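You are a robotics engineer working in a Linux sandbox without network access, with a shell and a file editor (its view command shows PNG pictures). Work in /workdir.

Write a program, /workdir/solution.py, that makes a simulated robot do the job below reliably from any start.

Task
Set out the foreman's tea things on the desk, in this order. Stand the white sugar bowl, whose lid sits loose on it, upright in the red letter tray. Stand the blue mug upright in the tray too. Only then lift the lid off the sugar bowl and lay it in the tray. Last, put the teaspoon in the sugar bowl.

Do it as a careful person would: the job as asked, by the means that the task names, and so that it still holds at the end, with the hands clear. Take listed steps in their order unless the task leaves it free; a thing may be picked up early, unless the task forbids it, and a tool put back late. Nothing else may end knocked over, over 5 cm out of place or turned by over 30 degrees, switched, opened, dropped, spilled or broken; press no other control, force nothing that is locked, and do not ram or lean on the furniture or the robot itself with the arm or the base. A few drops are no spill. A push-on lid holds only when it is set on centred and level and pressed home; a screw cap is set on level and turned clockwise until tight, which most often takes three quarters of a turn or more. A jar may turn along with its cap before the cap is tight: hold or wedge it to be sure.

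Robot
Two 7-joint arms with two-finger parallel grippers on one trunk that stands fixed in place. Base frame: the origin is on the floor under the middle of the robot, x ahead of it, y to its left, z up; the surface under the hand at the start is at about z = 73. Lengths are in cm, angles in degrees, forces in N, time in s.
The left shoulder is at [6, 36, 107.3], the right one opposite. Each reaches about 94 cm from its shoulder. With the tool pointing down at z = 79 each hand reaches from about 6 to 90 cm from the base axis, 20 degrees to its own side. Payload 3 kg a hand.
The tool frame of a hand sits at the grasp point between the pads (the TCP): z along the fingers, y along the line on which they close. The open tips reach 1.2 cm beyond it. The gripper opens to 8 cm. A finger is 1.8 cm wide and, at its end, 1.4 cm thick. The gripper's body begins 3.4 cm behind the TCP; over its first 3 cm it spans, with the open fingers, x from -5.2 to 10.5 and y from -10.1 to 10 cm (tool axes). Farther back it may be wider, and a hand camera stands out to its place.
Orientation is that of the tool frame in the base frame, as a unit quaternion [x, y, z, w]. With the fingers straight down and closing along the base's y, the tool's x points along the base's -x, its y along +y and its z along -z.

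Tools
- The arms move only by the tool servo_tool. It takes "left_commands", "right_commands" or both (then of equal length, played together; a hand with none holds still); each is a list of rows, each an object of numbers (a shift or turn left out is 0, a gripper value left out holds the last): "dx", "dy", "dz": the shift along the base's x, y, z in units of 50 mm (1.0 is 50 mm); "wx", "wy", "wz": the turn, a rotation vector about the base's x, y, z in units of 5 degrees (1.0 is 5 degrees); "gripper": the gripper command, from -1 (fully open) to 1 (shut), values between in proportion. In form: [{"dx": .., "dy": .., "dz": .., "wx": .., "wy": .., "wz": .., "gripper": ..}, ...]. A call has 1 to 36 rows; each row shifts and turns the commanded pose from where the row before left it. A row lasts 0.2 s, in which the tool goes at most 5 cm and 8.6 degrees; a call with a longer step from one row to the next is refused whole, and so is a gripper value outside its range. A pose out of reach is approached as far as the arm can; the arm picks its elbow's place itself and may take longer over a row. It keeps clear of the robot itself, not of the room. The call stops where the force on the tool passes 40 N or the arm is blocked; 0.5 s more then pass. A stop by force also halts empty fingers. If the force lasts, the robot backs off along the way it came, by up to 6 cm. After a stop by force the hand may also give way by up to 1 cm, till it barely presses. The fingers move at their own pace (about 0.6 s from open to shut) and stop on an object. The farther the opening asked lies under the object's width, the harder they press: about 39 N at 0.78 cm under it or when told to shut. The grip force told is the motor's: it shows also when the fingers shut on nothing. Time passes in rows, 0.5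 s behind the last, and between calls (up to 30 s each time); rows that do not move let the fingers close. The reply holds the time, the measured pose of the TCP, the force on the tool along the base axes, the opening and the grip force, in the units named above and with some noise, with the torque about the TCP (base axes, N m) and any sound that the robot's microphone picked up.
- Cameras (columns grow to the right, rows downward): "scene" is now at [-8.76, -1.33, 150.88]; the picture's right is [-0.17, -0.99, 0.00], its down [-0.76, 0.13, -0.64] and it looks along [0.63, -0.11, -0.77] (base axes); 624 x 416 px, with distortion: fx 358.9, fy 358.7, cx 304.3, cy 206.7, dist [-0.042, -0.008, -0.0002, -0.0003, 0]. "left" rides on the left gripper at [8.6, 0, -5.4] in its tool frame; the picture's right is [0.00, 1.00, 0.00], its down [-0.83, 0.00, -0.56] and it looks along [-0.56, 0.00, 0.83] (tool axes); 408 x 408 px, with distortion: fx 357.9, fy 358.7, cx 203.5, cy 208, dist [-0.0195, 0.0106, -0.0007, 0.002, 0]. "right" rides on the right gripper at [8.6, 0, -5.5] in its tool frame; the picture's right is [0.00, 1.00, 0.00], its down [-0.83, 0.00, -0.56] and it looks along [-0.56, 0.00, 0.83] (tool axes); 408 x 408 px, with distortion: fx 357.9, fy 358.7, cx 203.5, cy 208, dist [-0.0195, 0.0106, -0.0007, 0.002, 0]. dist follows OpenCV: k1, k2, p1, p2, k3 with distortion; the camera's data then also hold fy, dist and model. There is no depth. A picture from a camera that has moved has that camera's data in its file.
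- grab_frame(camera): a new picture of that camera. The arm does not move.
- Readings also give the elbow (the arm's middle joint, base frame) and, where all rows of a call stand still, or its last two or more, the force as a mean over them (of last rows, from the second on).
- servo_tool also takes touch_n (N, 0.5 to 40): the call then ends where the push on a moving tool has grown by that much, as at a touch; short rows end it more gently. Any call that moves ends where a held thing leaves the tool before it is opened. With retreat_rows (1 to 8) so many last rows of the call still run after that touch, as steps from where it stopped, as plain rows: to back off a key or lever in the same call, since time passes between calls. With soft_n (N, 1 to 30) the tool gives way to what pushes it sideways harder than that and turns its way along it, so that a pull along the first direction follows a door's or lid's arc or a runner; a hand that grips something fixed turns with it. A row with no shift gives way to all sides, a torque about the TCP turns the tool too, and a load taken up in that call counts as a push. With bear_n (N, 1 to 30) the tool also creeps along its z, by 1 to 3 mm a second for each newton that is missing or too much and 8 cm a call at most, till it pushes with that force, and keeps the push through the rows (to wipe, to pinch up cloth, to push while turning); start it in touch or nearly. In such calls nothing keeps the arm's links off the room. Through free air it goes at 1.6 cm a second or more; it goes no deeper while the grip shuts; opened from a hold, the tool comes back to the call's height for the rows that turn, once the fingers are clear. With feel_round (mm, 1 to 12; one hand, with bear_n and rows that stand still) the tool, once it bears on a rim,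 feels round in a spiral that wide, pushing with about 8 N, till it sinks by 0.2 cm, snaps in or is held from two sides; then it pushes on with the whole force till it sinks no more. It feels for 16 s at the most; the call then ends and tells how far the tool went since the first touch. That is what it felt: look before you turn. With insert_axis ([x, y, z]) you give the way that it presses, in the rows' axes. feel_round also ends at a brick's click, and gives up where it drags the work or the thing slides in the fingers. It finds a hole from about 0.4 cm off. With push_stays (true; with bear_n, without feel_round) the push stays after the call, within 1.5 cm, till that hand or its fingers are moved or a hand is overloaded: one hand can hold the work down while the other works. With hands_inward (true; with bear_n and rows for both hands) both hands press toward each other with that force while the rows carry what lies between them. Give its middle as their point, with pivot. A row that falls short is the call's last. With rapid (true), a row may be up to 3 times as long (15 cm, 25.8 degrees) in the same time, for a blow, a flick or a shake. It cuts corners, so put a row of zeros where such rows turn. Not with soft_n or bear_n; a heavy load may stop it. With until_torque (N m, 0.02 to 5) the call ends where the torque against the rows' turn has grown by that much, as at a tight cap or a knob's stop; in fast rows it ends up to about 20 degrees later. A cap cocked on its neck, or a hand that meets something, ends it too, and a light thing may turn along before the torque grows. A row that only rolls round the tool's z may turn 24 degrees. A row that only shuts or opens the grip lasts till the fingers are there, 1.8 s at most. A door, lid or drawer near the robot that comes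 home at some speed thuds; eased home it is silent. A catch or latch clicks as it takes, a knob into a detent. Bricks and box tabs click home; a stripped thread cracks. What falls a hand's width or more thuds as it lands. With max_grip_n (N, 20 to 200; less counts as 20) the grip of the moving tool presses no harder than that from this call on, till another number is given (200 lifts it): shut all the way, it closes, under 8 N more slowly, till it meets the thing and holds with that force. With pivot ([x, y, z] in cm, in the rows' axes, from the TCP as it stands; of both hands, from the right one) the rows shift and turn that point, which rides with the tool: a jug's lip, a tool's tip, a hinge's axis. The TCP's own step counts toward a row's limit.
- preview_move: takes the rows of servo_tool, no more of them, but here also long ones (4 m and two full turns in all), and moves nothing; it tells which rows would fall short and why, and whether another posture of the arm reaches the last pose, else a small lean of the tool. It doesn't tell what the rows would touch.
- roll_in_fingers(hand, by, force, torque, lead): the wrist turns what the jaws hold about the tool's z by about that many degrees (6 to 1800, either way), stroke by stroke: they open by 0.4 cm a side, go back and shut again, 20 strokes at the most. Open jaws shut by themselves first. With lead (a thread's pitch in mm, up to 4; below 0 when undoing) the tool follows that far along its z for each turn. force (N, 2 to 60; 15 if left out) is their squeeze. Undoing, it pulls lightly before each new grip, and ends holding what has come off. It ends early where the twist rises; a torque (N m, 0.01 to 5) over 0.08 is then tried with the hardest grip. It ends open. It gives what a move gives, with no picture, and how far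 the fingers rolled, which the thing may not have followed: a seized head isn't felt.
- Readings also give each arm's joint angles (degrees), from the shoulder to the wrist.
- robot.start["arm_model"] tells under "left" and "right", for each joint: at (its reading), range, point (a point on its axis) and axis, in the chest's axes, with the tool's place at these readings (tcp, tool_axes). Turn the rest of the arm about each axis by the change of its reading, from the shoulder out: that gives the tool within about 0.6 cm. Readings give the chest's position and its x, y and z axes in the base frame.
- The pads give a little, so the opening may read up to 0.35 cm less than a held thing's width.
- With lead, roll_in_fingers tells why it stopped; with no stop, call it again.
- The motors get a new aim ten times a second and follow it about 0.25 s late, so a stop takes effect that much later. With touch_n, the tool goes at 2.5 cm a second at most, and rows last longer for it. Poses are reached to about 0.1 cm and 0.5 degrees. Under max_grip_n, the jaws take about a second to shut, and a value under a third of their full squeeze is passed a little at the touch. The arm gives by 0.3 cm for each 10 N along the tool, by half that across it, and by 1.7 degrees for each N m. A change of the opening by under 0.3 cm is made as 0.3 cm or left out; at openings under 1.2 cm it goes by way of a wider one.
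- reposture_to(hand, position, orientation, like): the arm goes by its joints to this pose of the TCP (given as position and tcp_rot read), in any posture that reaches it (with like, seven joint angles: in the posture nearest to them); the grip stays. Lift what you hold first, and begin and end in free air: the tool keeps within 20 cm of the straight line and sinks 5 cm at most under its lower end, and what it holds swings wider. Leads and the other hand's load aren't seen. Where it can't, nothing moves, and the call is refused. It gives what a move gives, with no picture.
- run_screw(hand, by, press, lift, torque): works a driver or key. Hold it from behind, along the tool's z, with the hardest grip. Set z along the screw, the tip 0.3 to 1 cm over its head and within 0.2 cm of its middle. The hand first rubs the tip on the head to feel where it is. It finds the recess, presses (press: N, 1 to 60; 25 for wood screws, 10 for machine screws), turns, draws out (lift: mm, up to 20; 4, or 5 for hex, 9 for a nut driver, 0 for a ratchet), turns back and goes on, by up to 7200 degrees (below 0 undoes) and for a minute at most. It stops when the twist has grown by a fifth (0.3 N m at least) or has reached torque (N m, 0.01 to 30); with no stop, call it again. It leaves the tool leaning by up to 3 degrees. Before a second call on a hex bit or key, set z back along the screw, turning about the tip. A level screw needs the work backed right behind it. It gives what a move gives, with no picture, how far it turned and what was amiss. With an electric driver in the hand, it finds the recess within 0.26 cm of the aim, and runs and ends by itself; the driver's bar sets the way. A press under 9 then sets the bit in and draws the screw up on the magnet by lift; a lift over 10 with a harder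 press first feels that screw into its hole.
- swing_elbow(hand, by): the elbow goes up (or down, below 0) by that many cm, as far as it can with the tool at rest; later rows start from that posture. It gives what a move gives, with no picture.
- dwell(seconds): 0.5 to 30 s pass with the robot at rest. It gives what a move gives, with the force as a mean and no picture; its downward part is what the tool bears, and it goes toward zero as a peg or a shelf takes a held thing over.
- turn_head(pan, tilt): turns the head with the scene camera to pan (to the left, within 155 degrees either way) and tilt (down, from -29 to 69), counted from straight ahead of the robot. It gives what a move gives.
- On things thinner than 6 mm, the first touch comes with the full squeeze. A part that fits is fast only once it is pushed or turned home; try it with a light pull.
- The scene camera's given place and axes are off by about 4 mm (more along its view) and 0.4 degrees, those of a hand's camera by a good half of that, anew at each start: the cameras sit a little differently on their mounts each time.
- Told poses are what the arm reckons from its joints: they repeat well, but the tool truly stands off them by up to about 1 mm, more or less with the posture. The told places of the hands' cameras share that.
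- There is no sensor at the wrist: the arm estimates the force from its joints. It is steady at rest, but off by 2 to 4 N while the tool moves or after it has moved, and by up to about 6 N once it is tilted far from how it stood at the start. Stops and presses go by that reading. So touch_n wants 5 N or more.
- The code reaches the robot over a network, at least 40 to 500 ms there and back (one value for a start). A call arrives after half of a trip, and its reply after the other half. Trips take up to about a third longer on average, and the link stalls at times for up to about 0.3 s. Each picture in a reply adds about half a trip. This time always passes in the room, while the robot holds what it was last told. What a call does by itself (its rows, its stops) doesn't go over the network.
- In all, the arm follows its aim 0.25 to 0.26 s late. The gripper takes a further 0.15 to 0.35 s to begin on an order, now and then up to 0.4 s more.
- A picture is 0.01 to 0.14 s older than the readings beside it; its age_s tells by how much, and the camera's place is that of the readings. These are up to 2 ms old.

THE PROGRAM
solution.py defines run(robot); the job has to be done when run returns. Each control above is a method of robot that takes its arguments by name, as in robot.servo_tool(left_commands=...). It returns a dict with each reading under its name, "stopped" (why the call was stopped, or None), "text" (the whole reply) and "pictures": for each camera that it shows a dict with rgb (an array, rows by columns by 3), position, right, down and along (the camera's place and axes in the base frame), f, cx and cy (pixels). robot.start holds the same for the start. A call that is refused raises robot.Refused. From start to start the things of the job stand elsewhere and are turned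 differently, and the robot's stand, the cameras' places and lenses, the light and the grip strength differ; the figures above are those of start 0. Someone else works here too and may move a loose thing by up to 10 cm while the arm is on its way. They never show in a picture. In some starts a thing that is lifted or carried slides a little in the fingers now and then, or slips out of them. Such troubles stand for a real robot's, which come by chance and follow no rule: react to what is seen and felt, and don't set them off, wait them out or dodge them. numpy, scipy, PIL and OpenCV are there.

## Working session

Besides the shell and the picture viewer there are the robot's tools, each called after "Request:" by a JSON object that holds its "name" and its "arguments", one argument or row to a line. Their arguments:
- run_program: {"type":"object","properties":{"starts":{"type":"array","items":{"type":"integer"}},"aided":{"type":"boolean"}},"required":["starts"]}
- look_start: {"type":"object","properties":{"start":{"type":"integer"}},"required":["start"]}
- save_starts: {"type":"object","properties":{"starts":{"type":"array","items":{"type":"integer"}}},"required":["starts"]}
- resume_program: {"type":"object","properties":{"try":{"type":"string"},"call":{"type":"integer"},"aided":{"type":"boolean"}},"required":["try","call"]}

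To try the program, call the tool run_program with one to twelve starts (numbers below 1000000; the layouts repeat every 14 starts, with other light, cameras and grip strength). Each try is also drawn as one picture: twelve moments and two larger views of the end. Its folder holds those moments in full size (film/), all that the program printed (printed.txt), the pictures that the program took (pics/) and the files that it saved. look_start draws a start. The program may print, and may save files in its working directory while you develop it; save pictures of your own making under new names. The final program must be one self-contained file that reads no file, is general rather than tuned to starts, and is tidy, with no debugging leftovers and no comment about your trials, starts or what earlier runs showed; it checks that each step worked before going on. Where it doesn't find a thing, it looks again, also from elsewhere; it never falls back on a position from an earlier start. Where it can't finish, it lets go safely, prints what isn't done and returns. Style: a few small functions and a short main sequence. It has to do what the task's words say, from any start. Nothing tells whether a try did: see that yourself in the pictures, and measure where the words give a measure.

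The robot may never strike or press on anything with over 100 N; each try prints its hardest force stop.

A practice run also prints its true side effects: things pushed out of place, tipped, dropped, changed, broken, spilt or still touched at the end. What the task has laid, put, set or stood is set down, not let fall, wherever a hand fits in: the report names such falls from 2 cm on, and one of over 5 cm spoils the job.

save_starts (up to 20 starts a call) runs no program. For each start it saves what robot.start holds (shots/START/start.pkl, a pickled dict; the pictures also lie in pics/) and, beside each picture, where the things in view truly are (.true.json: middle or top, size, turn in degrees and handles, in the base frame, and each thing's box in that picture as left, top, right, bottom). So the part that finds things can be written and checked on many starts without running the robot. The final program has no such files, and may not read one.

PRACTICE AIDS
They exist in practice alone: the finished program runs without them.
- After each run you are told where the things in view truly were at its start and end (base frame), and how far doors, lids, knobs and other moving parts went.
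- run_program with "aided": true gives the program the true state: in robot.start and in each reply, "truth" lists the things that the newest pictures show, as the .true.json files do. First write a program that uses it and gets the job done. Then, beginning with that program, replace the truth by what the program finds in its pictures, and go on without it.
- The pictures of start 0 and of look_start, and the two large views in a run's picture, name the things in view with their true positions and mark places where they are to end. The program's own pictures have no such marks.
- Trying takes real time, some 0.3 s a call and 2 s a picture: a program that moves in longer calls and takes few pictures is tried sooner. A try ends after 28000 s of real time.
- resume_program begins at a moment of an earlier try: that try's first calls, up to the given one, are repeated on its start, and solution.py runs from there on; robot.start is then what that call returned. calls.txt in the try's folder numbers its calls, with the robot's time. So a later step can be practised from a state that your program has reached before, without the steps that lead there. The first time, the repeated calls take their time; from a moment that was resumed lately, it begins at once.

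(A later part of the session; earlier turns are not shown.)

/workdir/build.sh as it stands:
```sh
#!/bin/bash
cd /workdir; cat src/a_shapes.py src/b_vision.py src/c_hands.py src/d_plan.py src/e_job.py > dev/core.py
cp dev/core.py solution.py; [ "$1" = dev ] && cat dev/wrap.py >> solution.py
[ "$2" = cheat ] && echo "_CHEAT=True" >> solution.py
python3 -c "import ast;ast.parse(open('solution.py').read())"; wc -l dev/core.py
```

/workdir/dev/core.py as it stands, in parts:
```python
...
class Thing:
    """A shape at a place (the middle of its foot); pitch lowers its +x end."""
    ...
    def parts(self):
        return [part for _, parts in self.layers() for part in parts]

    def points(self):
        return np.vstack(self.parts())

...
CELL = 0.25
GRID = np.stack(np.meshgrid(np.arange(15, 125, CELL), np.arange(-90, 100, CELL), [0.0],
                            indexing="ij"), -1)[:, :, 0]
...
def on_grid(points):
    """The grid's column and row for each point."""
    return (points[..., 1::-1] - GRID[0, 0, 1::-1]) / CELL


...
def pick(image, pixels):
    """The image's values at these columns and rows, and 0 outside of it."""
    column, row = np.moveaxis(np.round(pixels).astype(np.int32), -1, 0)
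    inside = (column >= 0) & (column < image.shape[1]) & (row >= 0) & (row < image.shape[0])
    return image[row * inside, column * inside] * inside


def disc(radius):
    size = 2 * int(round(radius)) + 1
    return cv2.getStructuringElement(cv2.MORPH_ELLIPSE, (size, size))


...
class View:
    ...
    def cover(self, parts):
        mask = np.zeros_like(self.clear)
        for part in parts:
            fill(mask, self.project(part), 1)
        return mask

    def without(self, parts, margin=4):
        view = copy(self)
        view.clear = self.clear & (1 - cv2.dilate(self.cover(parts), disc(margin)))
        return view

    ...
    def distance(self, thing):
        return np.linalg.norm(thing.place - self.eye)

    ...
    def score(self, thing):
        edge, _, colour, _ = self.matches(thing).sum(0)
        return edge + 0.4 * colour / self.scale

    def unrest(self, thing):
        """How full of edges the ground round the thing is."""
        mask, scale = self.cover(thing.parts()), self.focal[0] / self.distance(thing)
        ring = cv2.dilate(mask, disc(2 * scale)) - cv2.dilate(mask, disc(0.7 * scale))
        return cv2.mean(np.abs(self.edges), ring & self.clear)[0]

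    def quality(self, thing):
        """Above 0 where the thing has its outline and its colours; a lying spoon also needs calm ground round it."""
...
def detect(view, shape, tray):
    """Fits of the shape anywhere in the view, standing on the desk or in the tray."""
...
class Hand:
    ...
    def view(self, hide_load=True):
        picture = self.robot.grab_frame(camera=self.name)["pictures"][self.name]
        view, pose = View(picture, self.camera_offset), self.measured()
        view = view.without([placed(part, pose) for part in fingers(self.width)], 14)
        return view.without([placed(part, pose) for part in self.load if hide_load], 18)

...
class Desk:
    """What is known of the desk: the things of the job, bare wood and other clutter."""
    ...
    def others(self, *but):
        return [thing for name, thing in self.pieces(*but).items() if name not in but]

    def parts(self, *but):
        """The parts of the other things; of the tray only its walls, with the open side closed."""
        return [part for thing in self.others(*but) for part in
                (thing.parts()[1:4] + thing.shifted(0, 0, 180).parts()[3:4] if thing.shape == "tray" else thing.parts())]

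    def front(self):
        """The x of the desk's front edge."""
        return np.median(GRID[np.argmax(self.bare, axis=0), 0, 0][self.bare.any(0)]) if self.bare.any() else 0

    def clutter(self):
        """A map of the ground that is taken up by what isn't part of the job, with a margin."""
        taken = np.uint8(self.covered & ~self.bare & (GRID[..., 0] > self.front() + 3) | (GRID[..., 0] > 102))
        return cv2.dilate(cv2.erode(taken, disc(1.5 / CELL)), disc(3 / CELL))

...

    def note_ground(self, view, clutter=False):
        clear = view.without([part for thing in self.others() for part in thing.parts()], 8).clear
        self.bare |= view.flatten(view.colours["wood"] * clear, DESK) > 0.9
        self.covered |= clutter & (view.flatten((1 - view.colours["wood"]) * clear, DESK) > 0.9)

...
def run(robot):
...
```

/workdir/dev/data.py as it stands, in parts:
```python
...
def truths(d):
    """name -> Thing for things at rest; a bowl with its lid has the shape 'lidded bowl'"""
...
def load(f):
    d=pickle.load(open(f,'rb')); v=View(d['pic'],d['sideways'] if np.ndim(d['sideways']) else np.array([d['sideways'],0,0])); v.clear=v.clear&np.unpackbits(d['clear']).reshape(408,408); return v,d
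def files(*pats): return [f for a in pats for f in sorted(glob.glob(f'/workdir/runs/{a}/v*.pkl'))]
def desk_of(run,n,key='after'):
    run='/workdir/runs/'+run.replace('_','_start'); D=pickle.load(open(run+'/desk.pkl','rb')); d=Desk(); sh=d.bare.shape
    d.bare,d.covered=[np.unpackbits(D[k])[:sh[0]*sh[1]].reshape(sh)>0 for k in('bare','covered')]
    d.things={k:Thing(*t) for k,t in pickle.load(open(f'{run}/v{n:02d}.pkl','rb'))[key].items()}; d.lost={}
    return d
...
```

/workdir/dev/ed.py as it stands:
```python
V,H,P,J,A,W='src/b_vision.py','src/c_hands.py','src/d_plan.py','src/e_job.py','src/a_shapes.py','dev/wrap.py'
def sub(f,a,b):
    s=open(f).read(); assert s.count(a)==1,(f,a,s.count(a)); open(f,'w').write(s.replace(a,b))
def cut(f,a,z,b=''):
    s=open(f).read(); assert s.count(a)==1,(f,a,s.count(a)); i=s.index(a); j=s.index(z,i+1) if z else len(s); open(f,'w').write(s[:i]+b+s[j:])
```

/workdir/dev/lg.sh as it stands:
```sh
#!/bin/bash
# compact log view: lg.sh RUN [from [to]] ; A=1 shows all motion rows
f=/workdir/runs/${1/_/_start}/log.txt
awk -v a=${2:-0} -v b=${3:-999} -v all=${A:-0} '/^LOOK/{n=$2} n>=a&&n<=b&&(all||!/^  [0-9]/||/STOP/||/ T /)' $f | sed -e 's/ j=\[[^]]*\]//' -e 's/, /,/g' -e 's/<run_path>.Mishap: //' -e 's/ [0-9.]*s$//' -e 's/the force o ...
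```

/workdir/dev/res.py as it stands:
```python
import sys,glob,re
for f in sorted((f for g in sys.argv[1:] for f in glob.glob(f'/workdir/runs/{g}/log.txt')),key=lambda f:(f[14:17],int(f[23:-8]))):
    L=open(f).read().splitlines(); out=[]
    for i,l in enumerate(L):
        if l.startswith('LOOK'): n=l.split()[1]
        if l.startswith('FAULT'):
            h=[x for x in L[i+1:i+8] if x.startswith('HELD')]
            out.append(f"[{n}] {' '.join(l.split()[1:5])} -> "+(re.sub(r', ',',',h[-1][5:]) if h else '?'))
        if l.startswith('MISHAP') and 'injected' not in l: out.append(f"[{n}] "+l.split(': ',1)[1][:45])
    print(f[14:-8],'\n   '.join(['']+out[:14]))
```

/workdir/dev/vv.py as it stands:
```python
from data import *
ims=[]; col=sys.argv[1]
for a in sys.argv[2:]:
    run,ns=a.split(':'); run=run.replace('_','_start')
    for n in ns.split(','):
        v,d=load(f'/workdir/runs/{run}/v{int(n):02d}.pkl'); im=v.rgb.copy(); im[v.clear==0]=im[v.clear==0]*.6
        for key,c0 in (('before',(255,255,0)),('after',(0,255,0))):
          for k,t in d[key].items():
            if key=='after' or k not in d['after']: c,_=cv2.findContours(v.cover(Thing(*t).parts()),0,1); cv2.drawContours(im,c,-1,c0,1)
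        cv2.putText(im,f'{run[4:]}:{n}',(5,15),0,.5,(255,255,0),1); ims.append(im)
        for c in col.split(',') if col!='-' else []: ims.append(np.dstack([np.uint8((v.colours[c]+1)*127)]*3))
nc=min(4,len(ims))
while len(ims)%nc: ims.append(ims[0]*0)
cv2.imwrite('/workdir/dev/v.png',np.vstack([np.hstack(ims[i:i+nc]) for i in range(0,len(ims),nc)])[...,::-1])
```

View /workdir/dev/v.png

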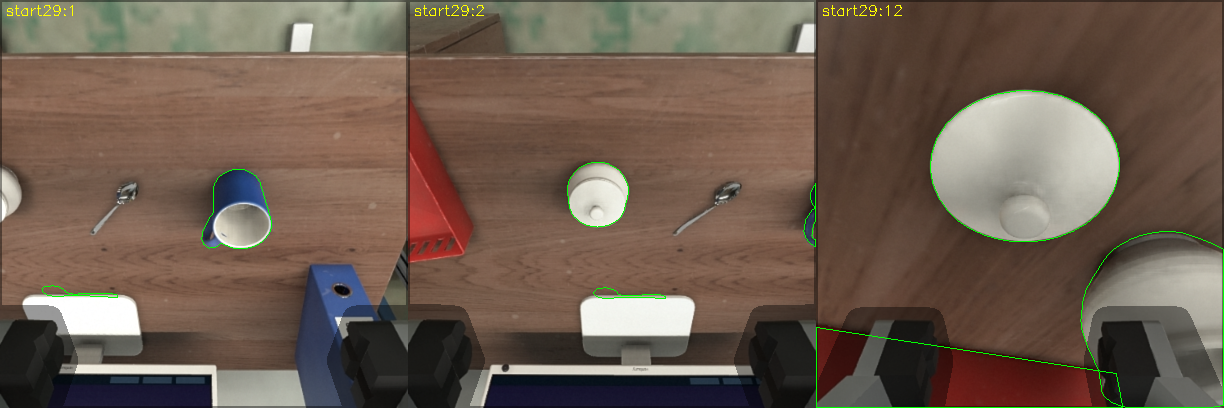

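```bash
cd /workdir/dev; cat > sp3.py <<'E'
from data import *
import multiprocessing as mp
def one(f):
    v,d=load(f); T=truths(d)
    if d['held']=='spoon': return []
    known={k:Thing(*t) for k,t in d['after'].items() if k!='spoon'}
    D=Desk(); D.things=known
    v=v.without(D.parts('spoon')); out=[]
    sp=T.get('spoon')
    for fit in detect(v,'spoon',known.get('tray')):
        q=v.quality(fit)
        if q<-0.25: continue
        mask,scale=v.cover(fit.parts()),v.focal[0]/v.distance(fit)
        ring=(cv2.dilate(mask,disc(2*scale))-cv2.dilate(mask,disc(0.7*scale)))&v.clear
        true=sp is not None and np.linalg.norm((sp.place-fit.place)[:2])<1.2 and abs((sp.yaw-fit.yaw+180)%360-180)<15
        near=sp is not None and np.linalg.norm((sp.place-fit.place)[:2])<9
        tt=[t for t in d['truth'] if t['name']=='teaspoon']
        if tt and sp is None: near=True
        out.append((f[14:],true,near,q,v.score(fit),v.unrest(fit),cv2.mean(v.colours['wood'],ring)[0],cv2.mean(np.float32(v.colours['white']>0),ring)[0],v.distance(fit),fit.place[0],fit.place[1]))
    return out
if __name__=='__main__':
    fs=[f for f in files('017_*','018_*','019_*','020_*','021_*','016_*','015_*') if int(f[-6:-4])<=6 or pickle.load(open(f,'rb'))['after'].get('spoon')!=pickle.load(open(f,'rb'))['before'].get('spoon') is None] if 0 else []
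    for f in files('016_*','017_*','018_*','019_*','020_*','021_*'):
        d=pickle.load(open(f,'rb')); a,b=d['after'].get('spoon'),d['before'].get('spoon')
        if int(f[-6:-4])<=4 or (a is None)!=(b is None) or (a is not None and not np.array_equal(a[1],b[1]) and a[0]=='spoon'): fs.append(f)
    print(len(fs))
    with mp.Pool(2) as p: R=sum(p.map(one,fs),[])
    pickle.dump(R,open('sp3.pkl','wb'))
E
time python3 sp3.py; python3 - <<E
import pickle,numpy as np
R=pickle.load(open('sp3.pkl','rb'))
T=[r for r in R if r[1]]; F=[r for r in R if not r[1] and not r[2]]
print(len(T),len(F))
A=np.array([r[3:9] for r in T]); print('true pct',np.round(np.percentile(A,[0,2,10,50,90,98,100],axis=0),2))
for r in sorted(F,key=lambda r:-r[3])[:20]: print(r[0],np.round(r[3:],2).tolist())
print()
for r in sorted(T,key=lambda r:r[6])[:12]: print(r[0],np.round(r[3:],2).tolist())
E
```

```text
369
241 263
true pct [[3.0000e-02 1.0390e+02 9.0000e-02 0.0000e+00 0.0000e+00 1.2090e+01]
 [1.3000e-01 1.0909e+02 1.1000e-01 3.7000e-01 0.0000e+00 1.2760e+01]
 [1.9000e-01 1.4676e+02 1.3000e-01 7.1000e-01 0.0000e+00 1.4150e+01]
 [3.1000e-01 2.8220e+02 2.0000e-01 1.0000e+00 0.0000e+00 2.9870e+01]
 [3.8000e-01 5.8566e+02 3.0000e-01 1.0000e+00 2.3000e-01 5.9800e+01]
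 [4.1000e-01 7.3110e+02 3.3000e-01 1.0000e+00 5.3000e-01 6.3280e+01]
 [4.7000e-01 7.5812e+02 3.5000e-01 1.0000e+00 1.0000e+00 6.8200e+01]]
019_start20/v05.pkl [0.47, 236.8, 0.22, 0.54, 0.46, 42.65, 97.22, 11.55]
017_start8/v08.pkl [0.47, 217.55, 0.21, 0.53, 0.47, 44.36, 97.38, 20.23]
017_start8/v11.pkl [0.46, 201.87, 0.23, 0.52, 0.47, 46.13, 97.27, 19.43]
016_start1/v05.pkl [0.45, 232.16, 0.23, 0.54, 0.46, 43.06, 97.49, 16.58]
019_start22/v05.pkl [0.45, 231.19, 0.22, 0.54, 0.46, 43.05, 97.44, 16.31]
019_start20/v05.pkl [0.44, 220.99, 0.21, 0.52, 0.48, 43.51, 97.06, 14.2]
016_start1/v05.pkl [0.44, 217.65, 0.22, 0.52, 0.48, 44.18, 97.47, 19.57]
019_start22/v05.pkl [0.43, 213.44, 0.22, 0.52, 0.48, 44.11, 97.34, 19.35]
021_start29/v05.pkl [0.43, 210.39, 0.17, 0.53, 0.47, 44.48, 97.54, 20.41]
020_start29/v05.pkl [0.43, 205.91, 0.17, 0.54, 0.46, 44.73, 97.7, 20.88]
018_start15/v05.pkl [0.41, 198.05, 0.22, 0.55, 0.45, 45.66, 98.38, 21.76]
019_start22/v09.pkl [0.4, 193.52, 0.21, 0.54, 0.46, 46.09, 97.42, 21.08]
019_start20/v06.pkl [0.38, 239.26, 0.19, 0.56, 0.44, 38.79, 96.57, 13.84]
018_start15/v05.pkl [0.38, 215.62, 0.22, 0.53, 0.47, 43.48, 98.14, 16.7]
019_start22/v10.pkl [0.37, 205.57, 0.2, 0.54, 0.46, 41.62, 97.03, 21.07]
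018_start15/v06.pkl [0.35, 235.42, 0.21, 0.56, 0.44, 38.97, 97.01, 19.36]
016_start1/v06.pkl [0.35, 231.09, 0.23, 0.65, 0.35, 39.48, 97.22, 19.15]
016_start1/v06.pkl [0.34, 232.24, 0.22, 0.63, 0.37, 39.16, 96.96, 18.9]
016_start1/v06.pkl [0.34, 232.5, 0.21, 0.63, 0.37, 39.27, 96.95, 19.21]
020_start29/v06.pkl [0.34, 229.19, 0.16, 0.59, 0.41, 39.46, 97.13, 18.83]

020_start19/v15.pkl [0.24, 115.21, 0.29, 0.0, 1.0, 43.89, 84.17, 8.65]
018_start18/v30.pkl [0.32, 497.25, 0.22, 0.0, 1.0, 19.58, 60.32, 7.97]
020_start19/v15.pkl [0.16, 114.52, 0.29, 0.0, 1.0, 43.93, 84.48, 8.47]
019_start21/v20.pkl [0.41, 549.04, 0.13, 0.27, 0.58, 18.75, 71.22, 39.7]
019_start21/v21.pkl [0.28, 680.45, 0.11, 0.34, 0.47, 13.87, 71.04, 39.98]
020_start24/v21.pkl [0.26, 450.0, 0.18, 0.38, 0.61, 13.47, 58.56, 27.25]
021_start26/v25.pkl [0.16, 390.11, 0.15, 0.39, 0.52, 13.66, 61.62, 22.86]
020_start26/v21.pkl [0.2, 393.12, 0.15, 0.43, 0.47, 13.96, 61.47, 23.21]
018_start4/v22.pkl [0.32, 424.03, 0.16, 0.44, 0.49, 20.19, 60.75, 8.02]
021_start4/v19.pkl [0.21, 201.15, 0.28, 0.45, 0.52, 38.24, 60.09, 7.7]
021_start26/v24.pkl [0.27, 318.54, 0.15, 0.45, 0.19, 19.71, 61.48, 23.42]
020_start24/v20.pkl [0.29, 318.54, 0.18, 0.46, 0.38, 19.89, 58.53, 27.23]
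real	4m55.874s
user	9m25.091s
sys	0m2.324s
```

```bash
cd /workdir; cp -r src dev/src_v11; PYTHONPATH=dev python3 - <<'E'
from ed import *
sub(J,'''        return cv2.dilate(cv2.erode(taken, disc(1.5 / CELL)), disc(3 / CELL))''','''        return cv2.dilate(cv2.erode(taken, disc(2 / CELL)), disc(3.5 / CELL))''')
sub(J,'''    def note_ground(self, view, clutter=False):
        clear = view.without([part for thing in self.others() for part in thing.parts()], 8).clear''','''    def note_ground(self, view, clutter=False):
        """Notes what is bare wood and what is not; the spoon is too narrow to pass for clutter."""
        clear = view.without([part for thing in self.others("spoon") for part in thing.parts()], 8).clear''')
E
./build.sh dev; cd dev; cat > cl3.py <<'E'
from data import *
import multiprocessing as mp
def one(run):
    vs=[load(f'{run}/v{n:02d}.pkl') for n in (1,2,3,4)]
    D=Desk(); D.things={k:Thing(*t) for k,t in pickle.load(open(run+'/desk.pkl','rb'))['things'].items()}
    for v,d in vs: D.note_ground(v,True)
    old=desk_of(run[14:].replace('_start','_'),4); sp=D.things.get('spoon')
    c,o=D.clutter(),old.clutter()
    taken=np.uint8(D.covered&~D.bare&(GRID[...,0]>D.front()+3)); dt=cv2.distanceTransform(taken,cv2.DIST_L2,5)*CELL
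    return run[14:],sp and round(float(pick(c,on_grid(sp.points())).mean()),2),sp and round(float(pick(cv2.dilate(dt,disc(4)),on_grid(sp.points())).max()),2),int((c>o).sum()*CELL**2),int((c<o).sum()*CELL**2)
if __name__=='__main__':
    with mp.Pool(2) as p:
        for r in p.map(one,sorted(sum((glob.glob(f'/workdir/runs/{g}_*') for g in ('017','018','019','020','021')),[]))): print(r)
E
python3 cl3.py
```

```text
1111 dev/core.py
('017_start12', 0.0, 1.35, 0, 0)
('017_start13', 0.0, 1.45, 0, 0)
('017_start14', 0.0, 1.3, 0, 0)
('017_start16', 0.0, 1.25, 0, 0)
('017_start4', 0.0, 0.5, 0, 0)
('017_start8', 0.0, 1.25, 0, 0)
('018_start14', 0.0, 1.25, 0, 0)
('018_start15', 0.0, 0.55, 0, 0)
('018_start17', 0.0, 1.25, 0, 0)
('018_start18', 0.0, 0.5, 0, 0)
('018_start19', 0.0, 1.1, 0, 0)
('018_start4', 0.0, 0.5, 0, 0)
('019_start18', 0.0, 0.5, 0, 0)
('019_start19', 0.0, 1.25, 0, 0)
('019_start20', 0.0, 1.25, 0, 0)
('019_start21', 0.0, 1.55, 0, 0)
('019_start22', 0.0, 1.25, 0, 0)
('019_start23', 0.0, 1.3, 0, 0)
('019_start24', 0.0, 0.25, 0, 0)
('019_start25', 0.0, 0.75, 0, 0)
('020_start19', 0.0, 1.25, 0, 0)
('020_start24', 0.0, 0.35, 0, 0)
('020_start25', 0.0, 0.75, 0, 0)
('020_start26', 0.0, 1.25, 0, 0)
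('020_start27', 0.0, 1.25, 0, 0)
('020_start28', 0.0, 1.25, 0, 0)
('020_start29', 0.0, 1.4, 0, 0)
('020_start30', 0.0, 1.1, 0, 0)
('021_start26', 0.0, 1.25, 0, 0)
('021_start29', 0.74, 2.0, 52, 0)
('021_start4', 0.0, 0.5, 0, 0)
```

Request:
{"name": "run_program", "arguments": {
  "starts": [31,32,33,34,35,36,37,38,39,40],
  "aided": true
}}

```text
start 31: the program ran to its end; ended at 203 s after 105 calls; force stops 0; side effects: none; picture: runs/022_start31/film.png
truly, at the start (base frame, cm): sugar bowl middle [73.0, 3.0, 76.2], turned 180.0 degrees; card tray top [71.2, -28.7, 73.4], turned 10.0 degrees; mug middle [61.0, 37.8, 77.7], turned 51.0 degrees; sugar bowl lid middle [73.0, 3.0, 80.6], turned 180.0 degrees; teaspoon middle [62.1, 19.0, 73.7], turned 108.0 degrees; letter tray middle [71.2, -28.7, 76.2], turned 10.0 degrees
truly, at the end (base frame, cm): sugar bowl middle [75.0, -18.3, 76.6], turned -161.0 degrees; card tray top [71.2, -28.7, 73.4], turned 10.0 degrees; mug middle [64.0, -21.8, 78.1], turned -91.0 degrees; sugar bowl lid middle [75.4, -34.2, 75.2], turned 178.0 degrees; teaspoon middle [75.2, -20.9, 79.1], turned 111.0 degrees
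truly, parts that move: monitor power button slides from 0 (shut) to 2 (open) mm: -0 at the start, -0 to -0 on the way, -0 at the end; top foremans desk drawer slides from 0 (shut) to 525 (open) mm: 0 at the start, 0 to 0 on the way, 0 at the end; desk phone zero key slides from 0 (shut) to 2 (open) mm: -0 at the start, -0 to -0 on the way, -0 at the end; middle foremans desk drawer slides from 0 (shut) to 525 (open) mm: 0 at the start, 0 to 0 on the way, 0 at the end

start 32: the program ran to its end; ended at 302 s after 149 calls; force stops 0; side effects: none; picture: runs/022_start32/film.png
truly, at the start (base frame, cm): sugar bowl middle [73.0, 13.0, 76.2], turned 180.0 degrees; card tray top [70.9, -12.6, 73.4], turned 84.0 degrees; mug middle [91.3, 24.2, 77.7], turned 107.0 degrees; sugar bowl lid middle [73.0, 13.0, 80.6], turned 180.0 degrees; teaspoon middle [60.2, 8.0, 73.7], turned -164.0 degrees; letter tray middle [70.9, -12.6, 76.2], turned 84.0 degrees
truly, at the end (base frame, cm): sugar bowl middle [61.5, -12.5, 76.6], turned -147.0 degrees; card tray top [70.9, -12.6, 73.4], turned 84.0 degrees; mug middle [71.1, -6.5, 78.1], turned 144.0 degrees; sugar bowl lid middle [73.2, -18.9, 75.2], turned -123.0 degrees; teaspoon middle [60.8, -14.9, 79.1], turned 90.0 degrees
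truly, parts that move: monitor power button slides from 0 (shut) to 2 (open) mm: -0 at the start, -0 to -0 on the way, -0 at the end; top foremans desk drawer slides from 0 (shut) to 525 (open) mm: 0 at the start, 0 to 0 on the way, 0 at the end; desk phone zero key slides from 0 (shut) to 2 (open) mm: -0 at the start, -0 to -0 on the way, -0 at the end; desk phone nine key slides from 0 (shut) to 2 (open) mm: -0 at the start, -0 to -0 on the way, -0 at the end; middle foremans desk drawer slides from 0 (shut) to 525 (open) mm: 0 at the start, 0 to 0 on the way, 0 at the end
bowl: stopped in row 5 (left hand): the held thing left the tool; the commanded pose is now the measured one

start 33: the program ran to its end; ended at 203 s after 103 calls; force stops 0; side effects: none; picture: runs/022_start33/film.png
truly, at the start (base frame, cm): sugar bowl middle [73.0, 3.0, 76.2], turned 180.0 degrees; card tray top [73.7, -16.9, 73.4], turned 87.0 degrees; mug middle [59.6, 11.6, 77.7], turned 85.0 degrees; sugar bowl lid middle [73.0, 3.0, 80.6], turned -180.0 degrees; teaspoon middle [84.6, 9.0, 73.7], turned -91.0 degrees; letter tray middle [73.7, -16.9, 76.2], turned 87.0 degrees
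truly, at the end (base frame, cm): sugar bowl middle [64.0, -10.6, 76.6], turned -122.0 degrees; card tray top [73.7, -16.9, 73.4], turned 88.0 degrees; mug middle [65.2, -20.2, 78.1], turned 43.0 degrees; sugar bowl lid middle [79.5, -17.0, 75.2], turned -157.0 degrees; teaspoon middle [66.1, -9.0, 79.1], turned -163.0 degrees
truly, parts that move: monitor power button slides from 0 (shut) to 2 (open) mm: -0 at the start, -0 to -0 on the way, -0 at the end; top foremans desk drawer slides from 0 (shut) to 525 (open) mm: 0 at the start, 0 to 0 on the way, 0 at the end

start 34: the program ran to its end; ended at 239 s after 129 calls; force stops 0; side effects: none; picture: runs/022_start34/film.png
truly, at the start (base frame, cm): sugar bowl middle [73.0, 8.0, 76.2], turned 180.0 degrees; card tray top [69.2, -20.1, 73.4], turned 85.0 degrees; mug middle [67.3, 37.7, 77.7], turned -2.0 degrees; sugar bowl lid middle [73.0, 8.0, 80.6], turned 180.0 degrees; teaspoon middle [81.6, 32.2, 73.7], turned -5.0 degrees; letter tray middle [69.2, -20.1, 76.2], turned 85.0 degrees
truly, at the end (base frame, cm): sugar bowl middle [59.9, -19.2, 76.6], turned -141.0 degrees; card tray top [69.2, -20.1, 73.4], turned 85.0 degrees; mug middle [76.9, -26.9, 78.1], turned -162.0 degrees; sugar bowl lid middle [76.0, -14.9, 75.2], turned -141.0 degrees; teaspoon middle [62.5, -19.2, 79.1], turned -162.0 degrees
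truly, parts that move: monitor power button slides from 0 (shut) to 2 (open) mm: -0 at the start, -0 to -0 on the way, -0 at the end; top foremans desk drawer slides from 0 (shut) to 525 (open) mm: 0 at the start, 0 to 0 on the way, 0 at the end; middle foremans desk drawer slides from 0 (shut) to 525 (open) mm: 0 at the start, 0 to 0 on the way, 0 at the end; desk phone zero key slides from 0 (shut) to 2 (open) mm: -0 at the start, -0 to -0 on the way, -0 at the end; desk phone nine key slides from 0 (shut) to 2 (open) mm: -0 at the start, -0 to -0 on the way, -0 at the end

start 35: the program ran to its end; ended at 218 s after 109 calls; force stops 0; side effects: none; picture: runs/022_start35/film.png
truly, at the start (base frame, cm): sugar bowl middle [73.0, 8.0, 76.2], turned 180.0 degrees; card tray top [66.8, -19.8, 73.4], turned -178.0 degrees; mug middle [66.6, 24.6, 77.7], turned 132.0 degrees; sugar bowl lid middle [73.0, 8.0, 80.6], turned 180.0 degrees; teaspoon middle [70.8, 39.9, 73.7], turned 149.0 degrees; letter tray middle [66.8, -19.8, 76.2], turned -178.0 degrees
truly, at the end (base frame, cm): sugar bowl middle [66.4, -10.3, 76.6], turned 130.0 degrees; card tray top [66.8, -19.8, 73.4], turned -178.0 degrees; mug middle [60.3, -18.3, 78.1], turned 124.0 degrees; sugar bowl lid middle [73.1, -25.6, 75.2], turned 73.0 degrees; teaspoon middle [68.8, -11.3, 79.1], turned 174.0 degrees
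truly, parts that move: monitor power button slides from 0 (shut) to 2 (open) mm: -0 at the start, -0 to -0 on the way, -0 at the end; top foremans desk drawer slides from 0 (shut) to 525 (open) mm: 0 at the start, 0 to 0 on the way, 0 at the end; middle foremans desk drawer slides from 0 (shut) to 525 (open) mm: 0 at the start, 0 to 0 on the way, 0 at the end; desk phone zero key slides from 0 (shut) to 2 (open) mm: -0 at the start, -0 to -0 on the way, -0 at the end; desk phone nine key slides from 0 (shut) to 2 (open) mm: -0 at the start, -0 to -0 on the way, -0 at the end

start 36: the program ran to its end; ended at 358 s after 158 calls; force stops 0; side effects: none; picture: runs/022_start36/film.png
truly, at the start (base frame, cm): sugar bowl middle [73.0, 13.0, 76.2], turned 180.0 degrees; card tray top [70.2, -23.0, 73.4], turned 180.0 degrees; mug middle [66.4, 52.6, 77.7], turned 56.0 degrees; sugar bowl lid middle [73.0, 13.0, 80.6], turned 180.0 degrees; teaspoon middle [72.5, 24.5, 73.7], turned 7.0 degrees; letter tray middle [70.2, -23.0, 76.2], turned 180.0 degrees
truly, at the end (base frame, cm): sugar bowl middle [75.9, -13.2, 76.6], turned 176.0 degrees; card tray top [70.2, -23.0, 73.4], turned 180.0 degrees; mug middle [65.8, -14.4, 78.1], turned -37.0 degrees; sugar bowl lid middle [73.1, -28.9, 75.2], turned 177.0 degrees; teaspoon middle [76.7, -10.2, 79.5], turned -105.0 degrees
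truly, parts that move: monitor power button slides from 0 (shut) to 2 (open) mm: -0 at the start, -0 to -0 on the way, -0 at the end; top foremans desk drawer slides from 0 (shut) to 525 (open) mm: 0 at the start, 0 to 0 on the way, 0 at the end; middle foremans desk drawer slides from 0 (shut) to 525 (open) mm: 0 at the start, 0 to 0 on the way, 0 at the end; desk phone zero key slides from 0 (shut) to 2 (open) mm: -0 at the start, -0 to -0 on the way, -0 at the end; desk phone nine key slides from 0 (shut) to 2 (open) mm: -0 at the start, -0 to -0 on the way, -0 at the end
bowl: it slid in the fingers
spoon: stopped in row 8 (left hand): the held thing left the tool; the commanded pose is now the measured one

start 37: the program ran to its end; ended at 208 s after 109 calls; force stops 0; side effects: none; picture: runs/022_start37/film.png
truly, at the start (base frame, cm): sugar bowl middle [73.0, 8.0, 76.2], turned 180.0 degrees; card tray top [69.0, -13.8, 73.4], turned 86.0 degrees; mug middle [73.4, 20.1, 77.7], turned 86.0 degrees; sugar bowl lid middle [73.0, 8.0, 80.6], turned 180.0 degrees; teaspoon middle [79.0, 34.8, 73.7], turned 3.0 degrees; letter tray middle [69.0, -13.8, 76.2], turned 86.0 degrees
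truly, at the end (base frame, cm): sugar bowl middle [60.0, -13.4, 76.6], turned 124.0 degrees; card tray top [69.0, -13.8, 73.4], turned 86.0 degrees; mug middle [71.1, -7.8, 78.1], turned 22.0 degrees; sugar bowl lid middle [74.7, -20.3, 75.2], turned 129.0 degrees; teaspoon middle [58.9, -15.7, 79.1], turned 51.0 degrees
truly, parts that move: monitor power button slides from 0 (shut) to 2 (open) mm: -0 at the start, -0 to -0 on the way, -0 at the end; top foremans desk drawer slides from 0 (shut) to 525 (open) mm: 0 at the start, 0 to 0 on the way, 0 at the end; middle foremans desk drawer slides from 0 (shut) to 525 (open) mm: 0 at the start, 0 to 0 on the way, 0 at the end

start 38: the program ran to its end; ended at 287 s after 125 calls; force stops 0; side effects: none; picture: runs/022_start38/film.png
truly, at the start (base frame, cm): sugar bowl middle [73.0, 8.0, 76.2], turned 180.0 degrees; card tray top [67.6, -31.7, 73.4], turned 15.0 degrees; mug middle [92.3, 32.9, 77.7], turned -98.0 degrees; sugar bowl lid middle [73.0, 8.0, 80.6], turned 180.0 degrees; teaspoon middle [58.5, 27.5, 73.7], turned 120.0 degrees; letter tray middle [67.6, -31.7, 76.2], turned 15.0 degrees
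truly, at the end (base frame, cm): sugar bowl middle [70.6, -20.8, 76.6], turned -158.0 degrees; card tray top [67.6, -31.7, 73.4], turned 15.0 degrees; mug middle [60.1, -24.8, 78.1], turned -108.0 degrees; sugar bowl lid middle [72.1, -36.7, 75.2], turned -179.0 degrees; teaspoon middle [71.6, -18.4, 79.1], turned -97.0 degrees
truly, parts that move: monitor power button slides from 0 (shut) to 2 (open) mm: -0 at the start, -0 to -0 on the way, -0 at the end; top foremans desk drawer slides from 0 (shut) to 525 (open) mm: 0 at the start, 0 to 0 on the way, 0 at the end; middle foremans desk drawer slides from 0 (shut) to 525 (open) mm: 0 at the start, 0 to 0 on the way, 0 at the end; desk phone zero key slides from 0 (shut) to 2 (open) mm: -0 at the start, -0 to -0 on the way, -0 at the end; desk phone nine key slides from 0 (shut) to 2 (open) mm: -0 at the start, -0 to -0 on the way, -0 at the end
spoon: stopped in row 13 (right hand): the held thing left the tool; the commanded pose is now the measured one

start 39: the program ran to its end; ended at 328 s after 157 calls; force stops 0; side effects: none; picture: runs/022_start39/film.png
truly, at the start (base frame, cm): sugar bowl middle [73.0, 3.0, 76.2], turned 180.0 degrees; card tray top [71.4, -37.6, 73.4], turned 21.0 degrees; mug middle [79.0, 15.0, 77.7], turned 159.0 degrees; sugar bowl lid middle [73.0, 3.0, 80.6], turned 180.0 degrees; teaspoon middle [58.5, 28.2, 73.7], turned -97.0 degrees; letter tray middle [71.4, -37.6, 76.2], turned 21.0 degrees
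truly, at the end (base frame, cm): sugar bowl middle [73.0, -26.8, 76.6], turned -163.0 degrees; card tray top [71.4, -37.6, 73.4], turned 21.0 degrees; mug middle [80.0, -42.7, 78.1], turned 82.0 degrees; sugar bowl lid middle [65.1, -37.8, 75.2], turned 177.0 degrees; teaspoon middle [74.2, -24.5, 79.1], turned -130.0 degrees
truly, parts that move: monitor power button slides from 0 (shut) to 2 (open) mm: -0 at the start, -0 to -0 on the way, -0 at the end; top foremans desk drawer slides from 0 (shut) to 525 (open) mm: 0 at the start, 0 to 0 on the way, 0 at the end; middle foremans desk drawer slides from 0 (shut) to 525 (open) mm: 0 at the start, 0 to 0 on the way, 0 at the end; desk phone zero key slides from 0 (shut) to 2 (open) mm: -0 at the start, -0 to -0 on the way, -0 at the end; desk phone nine key slides from 0 (shut) to 2 (open) mm: -0 at the start, -0 to -0 on the way, -0 at the end
spoon: the spoon is not to be seen

start 40: the program ran to its end; ended at 211 s after 104 calls; force stops 0; side effects: none; picture: runs/022_start40/film.png
truly, at the start (base frame, cm): sugar bowl middle [73.0, 8.0, 76.2], turned 180.0 degrees; card tray top [70.1, -26.9, 73.4], turned -149.0 degrees; mug middle [67.7, 40.7, 77.7], turned -16.0 degrees; sugar bowl lid middle [73.0, 8.0, 80.6], turned 180.0 degrees; teaspoon middle [61.4, 23.8, 73.7], turned 109.0 degrees; letter tray middle [70.1, -26.9, 76.2], turned -149.0 degrees
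truly, at the end (base frame, cm): sugar bowl middle [70.0, -15.7, 76.6], turned -156.0 degrees; card tray top [70.1, -26.9, 73.4], turned -149.0 degrees; mug middle [61.5, -22.2, 78.1], turned -30.0 degrees; sugar bowl lid middle [70.4, -33.6, 75.2], turned -156.0 degrees; teaspoon middle [71.5, -17.8, 79.2], turned 146.0 degrees
truly, parts that move: monitor power button slides from 0 (shut) to 2 (open) mm: -0 at the start, -0 to -0 on the way, -0 at the end; top foremans desk drawer slides from 0 (shut) to 525 (open) mm: 0 at the start, 0 to 0 on the way, 0 at the end; desk phone zero key slides from 0 (shut) to 2 (open) mm: -0 at the start, -0 to -0 on the way, -0 at the end; middle foremans desk drawer slides from 0 (shut) to 525 (open) mm: 0 at the start, 0 to 0 on the way, 0 at the end
```

```bash
cd /workdir; python3 dev/res.py '022_*'; dev/lg.sh 022_36 | tail -32; echo; dev/lg.sh 022_39 | grep -B14 -A8 MISHAP; cd dev; n=$(ls ../runs/022_start36/v*.pkl | wc -l); python3 vv.py - 022_36:$((n-2)),$((n-1)),$n
```

```text
022_start31 
022_start32 
   [6] stopped in row 5 (left hand): the held thing 
022_start33 
022_start34 
022_start35 
022_start36 
   [6] it slid in the fingers
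   [25] stopped in row 8 (left hand): the held thing 
022_start37 
022_start38 
   [21] stopped in row 13 (right hand): the held thin
022_start39 
   [31] the spoon is not to be seen
022_start40 
  260.3 l n=6 T [73.42,24.5,74.26,6.77,-0.11,0.01] F=[-0.5,-0.9,0.8] w=8.0 STOP touch
HELD spoon [72.5,24.4,75.2] 7.0 tilt 6 foot 74.3
PLAN spoon left c=9.6 h=8 g=[73.5,24.7,74.2,6.7,0.0] r=[64.5,6.4,74.2,-40.0,0.0] goal=[63.8,7.0,73.0],320
HELD spoon [64.4,11.1,73.7] -25.0 tilt 0 foot 73.0
  269.2 l n=8  [64.56,6.44,78.38,-40.35,0.11,0.04] F=[1.1,-0.5,0.2] w=0.0 STOP the held thing left the tool
MISHAP stopped in row 8 (left hand): the held thing left the tool
HELD spoon [64.4,11.1,73.7] -25.0 tilt 0 foot 73.0
RELEASE spoon
HELD spoon [64.4,11.1,73.7] -25.0 tilt 0 foot 73.0
LOOK 26 1.8s LOST ['spoon']
LOOK 27 1.6s | spoon q0.15 e=[-0.04,0.08] 1
PLAN spoon right c=4.2 h=6 g=[62.0,12.3,74.5,155.5,-30.0] r=[76.9,-9.6,82.5,75.0,26.0] goal=[76.8,-9.8,79.5],255
LOOK 28 1.7s | spoon q0.33 e=[0.25,-0.08] 1
PLAN spoon right c=2.2 h=6 g=[62.3,12.1,74.5,155.6,-30.0] r=[76.9,-9.6,82.5,75.0,26.0] goal=[76.8,-9.8,79.5],255
LOOK 29 1.4s | spoon q0.23 e=[0.25,-0.1] 0
PLAN spoon right c=1.8 h=6 g=[62.3,12.1,74.5,155.3,-30.0] r=[76.9,-9.6,82.5,75.0,26.0] goal=[76.8,-9.8,79.5],255
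  317.1 r n=7 T [62.37,12.06,74.92,155.26,-29.89,-0.03] F=[0.9,0.8,1.0] w=8.0  
  319.3 r n=6 T [62.4,12.11,74.52,155.26,-29.78,-0.0] F=[0.4,0.1,0.8] w=8.0 STOP touch
HELD spoon [64.4,11.1,75.2] -25.0 tilt 0 foot 74.5
PLAN spoon right c=1.9 h=6 g=[62.3,12.1,74.5,155.3,-30.0] r=[76.9,-9.6,82.5,75.0,26.0] goal=[76.8,-9.8,79.5],255
HELD spoon [76.8,-10.0,88.2] -105.0 tilt 56 foot 82.0
HELD spoon [76.8,-10.0,88.2] -105.0 tilt 56 foot 82.0
LOOK 30
PLAN spoon right c=-0.6 h=6 g=[62.3,12.1,74.5,155.3,-30.0] r=[76.9,-9.6,82.5,75.0,26.0] goal=[76.8,-9.8,79.5],255
HELD spoon [76.8,-10.0,81.6] -105.0 tilt 56 foot 75.5
  336.9 r n=14 T [76.93,-9.48,83.94,75.39,25.93,-0.31] F=[-0.2,-0.1,-1.2] w=0.67  
HELD spoon [76.7,-10.2,79.5] -105.0 tilt 50 foot 73.7
  340.1 r n=12 T [76.92,-9.48,81.63,75.41,25.73,-0.34] F=[-1.0,0.5,-0.3] w=0.64  
RELEASE spoon
HELD spoon [76.7,-10.2,79.5] -105.0 tilt 50 foot 73.7
LOOK 31 1.8s | bowl q0.62 e=[-0.24,-0.06] | mug q0.53 e=[0.06,-0.08] -0 | leaning spoon q0.28 at [76.6,-10.1,78.8] 250 42
LOOK 32 0.5s | tray q0.44 e=[-0.1,-0.01] 0

PLAN spoon left c=7.1 h=8 g=[58.5,27.3,74.2,-97.0,0.0] r=[64.2,-0.9,74.2,-60.0,0.0] goal=[63.8,0.0,73.0],300
HELD spoon [63.8,-0.1,75.3] -60.0 tilt 1 foot 74.5
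  235.5 l n=2 T [64.19,-0.88,75.82,-60.26,-0.14,-0.21] F=[2.0,0.4,-0.4] w=0.48  
HELD spoon [63.8,-0.2,73.7] -60.0 tilt 1 foot 73.0
  238.4 l n=12 T [64.24,-0.92,74.25,-60.26,-0.14,-0.21] F=[0.6,0.6,-0.9] w=0.48 STOP touch
RELEASE spoon
HELD spoon [63.8,-0.1,73.7] -60.0 tilt 0 foot 73.0
LOOK 28 2.0s | spoon q0.31 e=[-0.1,-0.07] 0
LOOK 29
PLAN spoon right c=3.9 h=6 g=[62.4,2.1,74.5,120.0,-30.0] r=[74.8,-23.5,82.5,60.0,26.0] goal=[74.7,-23.7,79.5],240
LOOK 30 1.3s | spoon q0.37 e=[-0.01,0.06] 1
PLAN spoon right c=1.7 h=6 g=[62.4,2.2,74.5,121.4,-30.0] r=[74.8,-23.5,82.5,60.0,26.0] goal=[74.7,-23.7,79.5],240
MOVED spoon [63.8,-0.1,73.7] -60.0 -> [68.0,-3.2,73.7] -60.0 tilt 10
LOOK 31 1.3s LOST ['spoon']
MISHAP the spoon is not to be seen
LOOK 32 2.7s LOST ['spoon']
LOOK 33 1.6s | spoon q0.35 e=[-0.22,0.16] 2
PLAN spoon right c=3.9 h=6 g=[66.4,-0.7,74.5,121.6,-30.0] r=[74.8,-23.5,82.5,60.0,26.0] goal=[74.7,-23.7,79.5],240
LOOK 34 1.7s | spoon q0.33 e=[-0.08,0.03] 2
PLAN spoon right c=1.7 h=6 g=[66.5,-0.9,74.5,121.9,-30.0] r=[74.8,-23.5,82.5,60.0,26.0] goal=[74.7,-23.7,79.5],240
LOOK 35 1.4s | spoon q0.25 e=[-0.07,-0.03] 2
PLAN spoon right c=1.5 h=6 g=[66.6,-0.9,74.5,121.6,-30.0] r=[74.8,-23.5,82.5,60.0,26.0] goal=[74.7,-23.7,79.5],240
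  293.4 r n=7 T [66.6,-0.97,74.93,121.32,-29.8,0.27] F=[-1.5,0.6,-0.5] w=8.0  
```

View /workdir/dev/v.png

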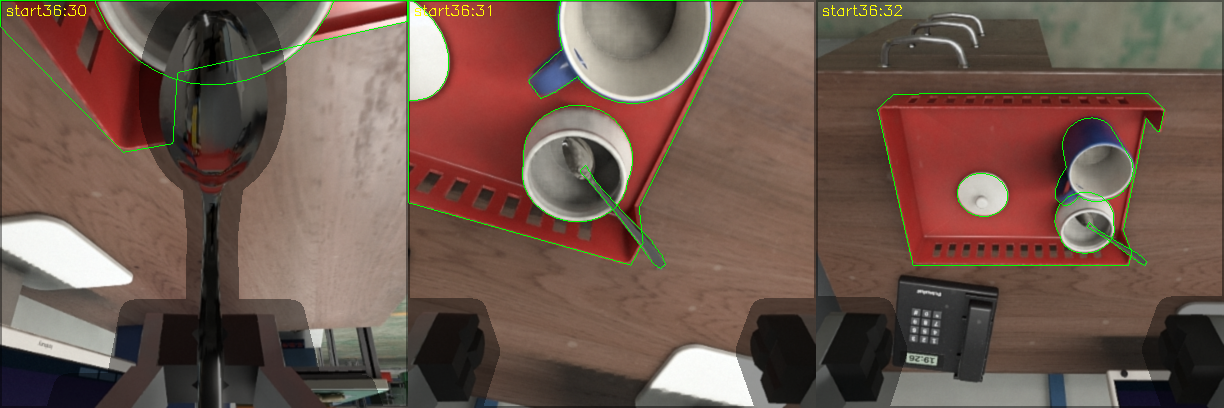

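```bash
cd /workdir; for d in runs/01[0-9]_* runs/02*; do [ -f $d/log.txt ] || continue; grep -q FAULT $d/log.txt && continue; grep -B3 -A6 'STOP the held thing left' $d/log.txt | awk -v d=${d#runs/} '/left the tool/&&/STOP/{z=$6} /^HELD/{h=$0} END{if(h)print d,z,h}'; done; ls runs | cut -c1-3 | uniq -c | tr '\n' ' '; grep -l FAULT runs/*/log.txt | cut -c6-8 | uniq -c | tr '\n' ' '
```

```text
015_start9 90.3, HELD bowl [73.0, 8.0, 76.2] -179.0 tilt 0 foot 73.0
017_start8 88.32, HELD bowl [73.3, 8.1, 76.2] 179.0 tilt 0 foot 73.0
018_start15 76.14, HELD spoon [76.5, 26.6, 73.7] 128.0 tilt 18 foot 72.6
019_start19 92.19, HELD mug [-5816.2, 135.2, -6004.0] 134.0 tilt 161 foot -6010.8
019_start23 90.46, HELD bowl [73.3, 8.2, 76.2] -174.0 tilt 0 foot 73.0
022_start32 88.07, HELD bowl [73.7, 11.5, 76.2] 174.0 tilt 0 foot 73.0
022_start36 78.38, HELD spoon [64.4, 11.1, 73.7] -25.0 tilt 0 foot 73.0
022_start38 81.38, HELD spoon [68.1, 1.6, 73.7] 126.0 tilt 18 foot 72.6
      1 002       1 003       1 004      12 005      12 006       3 007       6 008       7 009       2 010       6 011       6 012       3 013       3 014       6 015       6 016       6 017       6 018       8 019       8 020       3 021      10 022       5 015       6 016       3 021 
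```

```bash
cd /workdir/dev; cat offp.py; ls; python3 - <<'E'
from data import *
for s in range(26,41):
    run=('020' if s<=30 else '022')+f'_{s}'; d=desk_of(run,4)
    T=d.things; from scipy.spatial import cKDTree
    def gap(a,b): return cKDTree(np.vstack([np.linspace(p[i],p[j],12) for p in T[a].parts() for i in range(0,len(p),1) for j in (len(p)-1-i,)])[:,:2]).query(T[b].points()[:,:2])[0].min()
    print(s,round(d.front(),1),{k:(*t.place[:2].round(0).tolist(),round(float(t.yaw))) for k,t in T.items()},[round(gap(a,b),1) for a,b in (('tray','bowl'),('tray','spoon'),('tray','mug'),('bowl','mug'),('bowl','spoon'),('mug','spoon'))])
E
```

```text
from offl import *
def sim(d,verbose=True,steps=STEPS):
    job=Job(FR()); job.desk=d; tot=[]; d.held=None; d.dropped=set()
    for name in steps:
        for k in range(4):
            t0=time.time()
            try: m=plan(name,d,list(job.hands.values()))
            except Mishap as e:
                if verbose: print('   FAIL',name,e)
                return None
            if m.hold is None: print('   PUSH',m.hand.name,round(m.cost,1),np.round(m.grasp),np.round(m.release),np.round(m.goal.place),f'{time.time()-t0:.1f}s'); d.note(m.goal); continue
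            sk=(m.grasp[3]-m.thing.yaw-HOLDS[name][m.hold][3]+180)%360-180
            if verbose: print(f'   {name:5s} {m.hand.name[0]} c={m.cost:4.1f} g={np.round(m.grasp[:5]).astype(int).tolist()} r={np.round(m.release[:5]).astype(int).tolist()} {time.time()-t0:.1f}s',f'skew {sk:.0f} s {HOLDS[name][m.hold][0]:.1f}' if name=='spoon' else '')
            d.remove(name); d.note(m.goal); tot.append((name,m.cost))
            if d.is_done(name): break
        else: print('   LOOP',name); return None
    return tot
if __name__=='__main__':
    for s in map(int,sys.argv[1:]):
        d=pickle.load(open(f'/workdir/dev/desk{s}.pkl','rb')); print(s); sim(d)
alone.pkl
alone.py
alone2.py
alone3.py
along.py
along2.py
along3.py
along4.py
along5.py
along6.py
b_vision_old.py
cam.py
cl3.py
core.py
cs.py
data.py
desk0.pkl
desk1.pkl
desk10.pkl
desk11.pkl
desk2.pkl
desk3.pkl
desk4.pkl
desk5.pkl
desk6.pkl
desk7.pkl
desk8.pkl
desk9.pkl
ed.py
ev.pkl
ev.py
exp_slide.py
exp_slide2.py
exp_slide3.py
f1.txt
f2.txt
f3.txt
f4.txt
faults.py
fit.py
fp.py
gv.py
held.py
lean.py
lg.sh
lib0.py
m0.png
m12.png
m4.png
m8.png
mont.py
moves.py
offl.py
offp.py
offs.pkl
prof.py
prof2.py
res.py
routes.py
sp.pkl
sp.py
sp3.pkl
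sp3.py
spoonstat.py
src_v10
src_v11
src_v9
sv.py
t1.py
t2.py
t3.py
tr.py
trayev.py
tt.py
tv.py
v.png
v1.png
v2.png
vv.py
wrap.py
26 54.8 {'mug': (66.0, 41.0, 345), 'spoon': (61.0, 24.0, 108), 'bowl': (73.0, 8.0, 0), 'tray': (70.0, -27.0, 211)} [np.float64(9.3), np.float64(24.3), np.float64(43.6), np.float64(25.7), np.float64(8.6), np.float64(8.6)]
27 55.5 {'mug': (88.0, 52.0, 0), 'spoon': (70.0, 45.0, 229), 'bowl': (73.0, 13.0, 0), 'tray': (67.0, -27.0, 353)} [np.float64(19.0), np.float64(48.8), np.float64(59.8), np.float64(33.2), np.float64(22.9), np.float64(8.7)]
28 55.0 {'mug': (68.0, 22.0, 176), 'spoon': (65.0, 34.0, 190), 'bowl': (73.0, 3.0, 0), 'tray': (69.0, -41.0, 171)} [np.float64(23.0), np.float64(54.5), np.float64(41.3), np.float64(11.3), np.float64(27.1), np.float64(8.2)]
29 55.0 {'mug': (75.0, 50.0, 318), 'spoon': (78.0, 30.0, 141), 'bowl': (73.0, 13.0, 0), 'tray': (73.0, -27.0, 10)} [np.float64(18.4), np.float64(33.7), np.float64(53.1), np.float64(27.8), np.float64(11.6), np.float64(11.4)]
30 54.8 {'mug': (88.0, 43.0, 252), 'spoon': (60.0, 47.0, 258), 'bowl': (73.0, 13.0, 0), 'tray': (72.0, -30.0, 13)} [np.float64(20.4), np.float64(54.6), np.float64(47.0), np.float64(21.8), np.float64(26.0), np.float64(23.6)]
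31 55.0 {'mug': (60.0, 36.0, 52), 'bowl': (73.0, 3.0, 0), 'spoon': (62.0, 19.0, 108), 'tray': (71.0, -29.0, 10)} [np.float64(9.4), np.float64(24.7), np.float64(45.3), np.float64(27.6), np.float64(8.3), np.float64(6.9)]
32 55.2 {'mug': (92.0, 23.0, 107), 'bowl': (73.0, 13.0, 0), 'spoon': (61.0, 8.0, 196), 'tray': (71.0, -13.0, 84)} [np.float64(9.2), np.float64(3.7), np.float64(21.2), np.float64(12.7), np.float64(2.4), np.float64(23.9)]
33 54.8 {'mug': (59.0, 10.0, 87), 'bowl': (73.0, 3.0, 0), 'spoon': (84.0, 9.0, 269), 'tray': (74.0, -17.0, 88)} [np.float64(2.9), np.float64(6.5), np.float64(9.5), np.float64(6.4), np.float64(5.5), np.float64(19.9)]
34 55.0 {'mug': (66.0, 38.0, 0), 'spoon': (82.0, 32.0, 355), 'bowl': (73.0, 8.0, 0), 'tray': (70.0, -20.0, 85)} [np.float64(11.4), np.float64(39.3), np.float64(40.9), np.float64(22.4), np.float64(20.0), np.float64(4.5)]
35 55.0 {'mug': (68.0, 23.0, 133), 'spoon': (71.0, 40.0, 149), 'bowl': (73.0, 8.0, 0), 'tray': (67.0, -20.0, 183)} [np.float64(6.2), np.float64(38.7), np.float64(22.3), np.float64(7.9), np.float64(24.1), np.float64(11.6)]
36 54.8 {'mug': (65.0, 51.0, 55), 'spoon': (72.0, 24.0, 6), 'bowl': (73.0, 13.0, 0), 'tray': (70.0, -23.0, 180)} [np.float64(14.7), np.float64(29.4), np.float64(53.2), np.float64(30.4), np.float64(6.5), np.float64(22.9)]
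37 54.8 {'mug': (73.0, 18.0, 88), 'spoon': (79.0, 35.0, 3), 'bowl': (73.0, 8.0, 0), 'tray': (69.0, -14.0, 86)} [np.float64(5.4), np.float64(35.8), np.float64(16.1), np.float64(1.8), np.float64(21.5), np.float64(8.5)]
38 54.5 {'mug': (92.0, 35.0, 262), 'spoon': (58.0, 27.0, 119), 'bowl': (73.0, 8.0, 0), 'tray': (68.0, -32.0, 15)} [np.float64(15.6), np.float64(35.6), np.float64(42.0), np.float64(21.7), np.float64(12.9), np.float64(28.9)]
39 54.8 {'spoon': (58.0, 28.0, 264), 'mug': (80.0, 14.0, 157), 'bowl': (73.0, 3.0, 0), 'tray': (71.0, -38.0, 21)} [np.float64(16.1), np.float64(42.7), np.float64(27.8), np.float64(5.2), np.float64(19.1), np.float64(15.4)]
40 55.2 {'mug': (66.0, 41.0, -15), 'spoon': (61.0, 23.0, 108), 'bowl': (73.0, 8.0, 0), 'tray': (70.0, -27.0, 211)} [np.float64(9.6), np.float64(24.0), np.float64(43.7), np.float64(25.6), np.float64(8.0), np.float64(9.1)]
```

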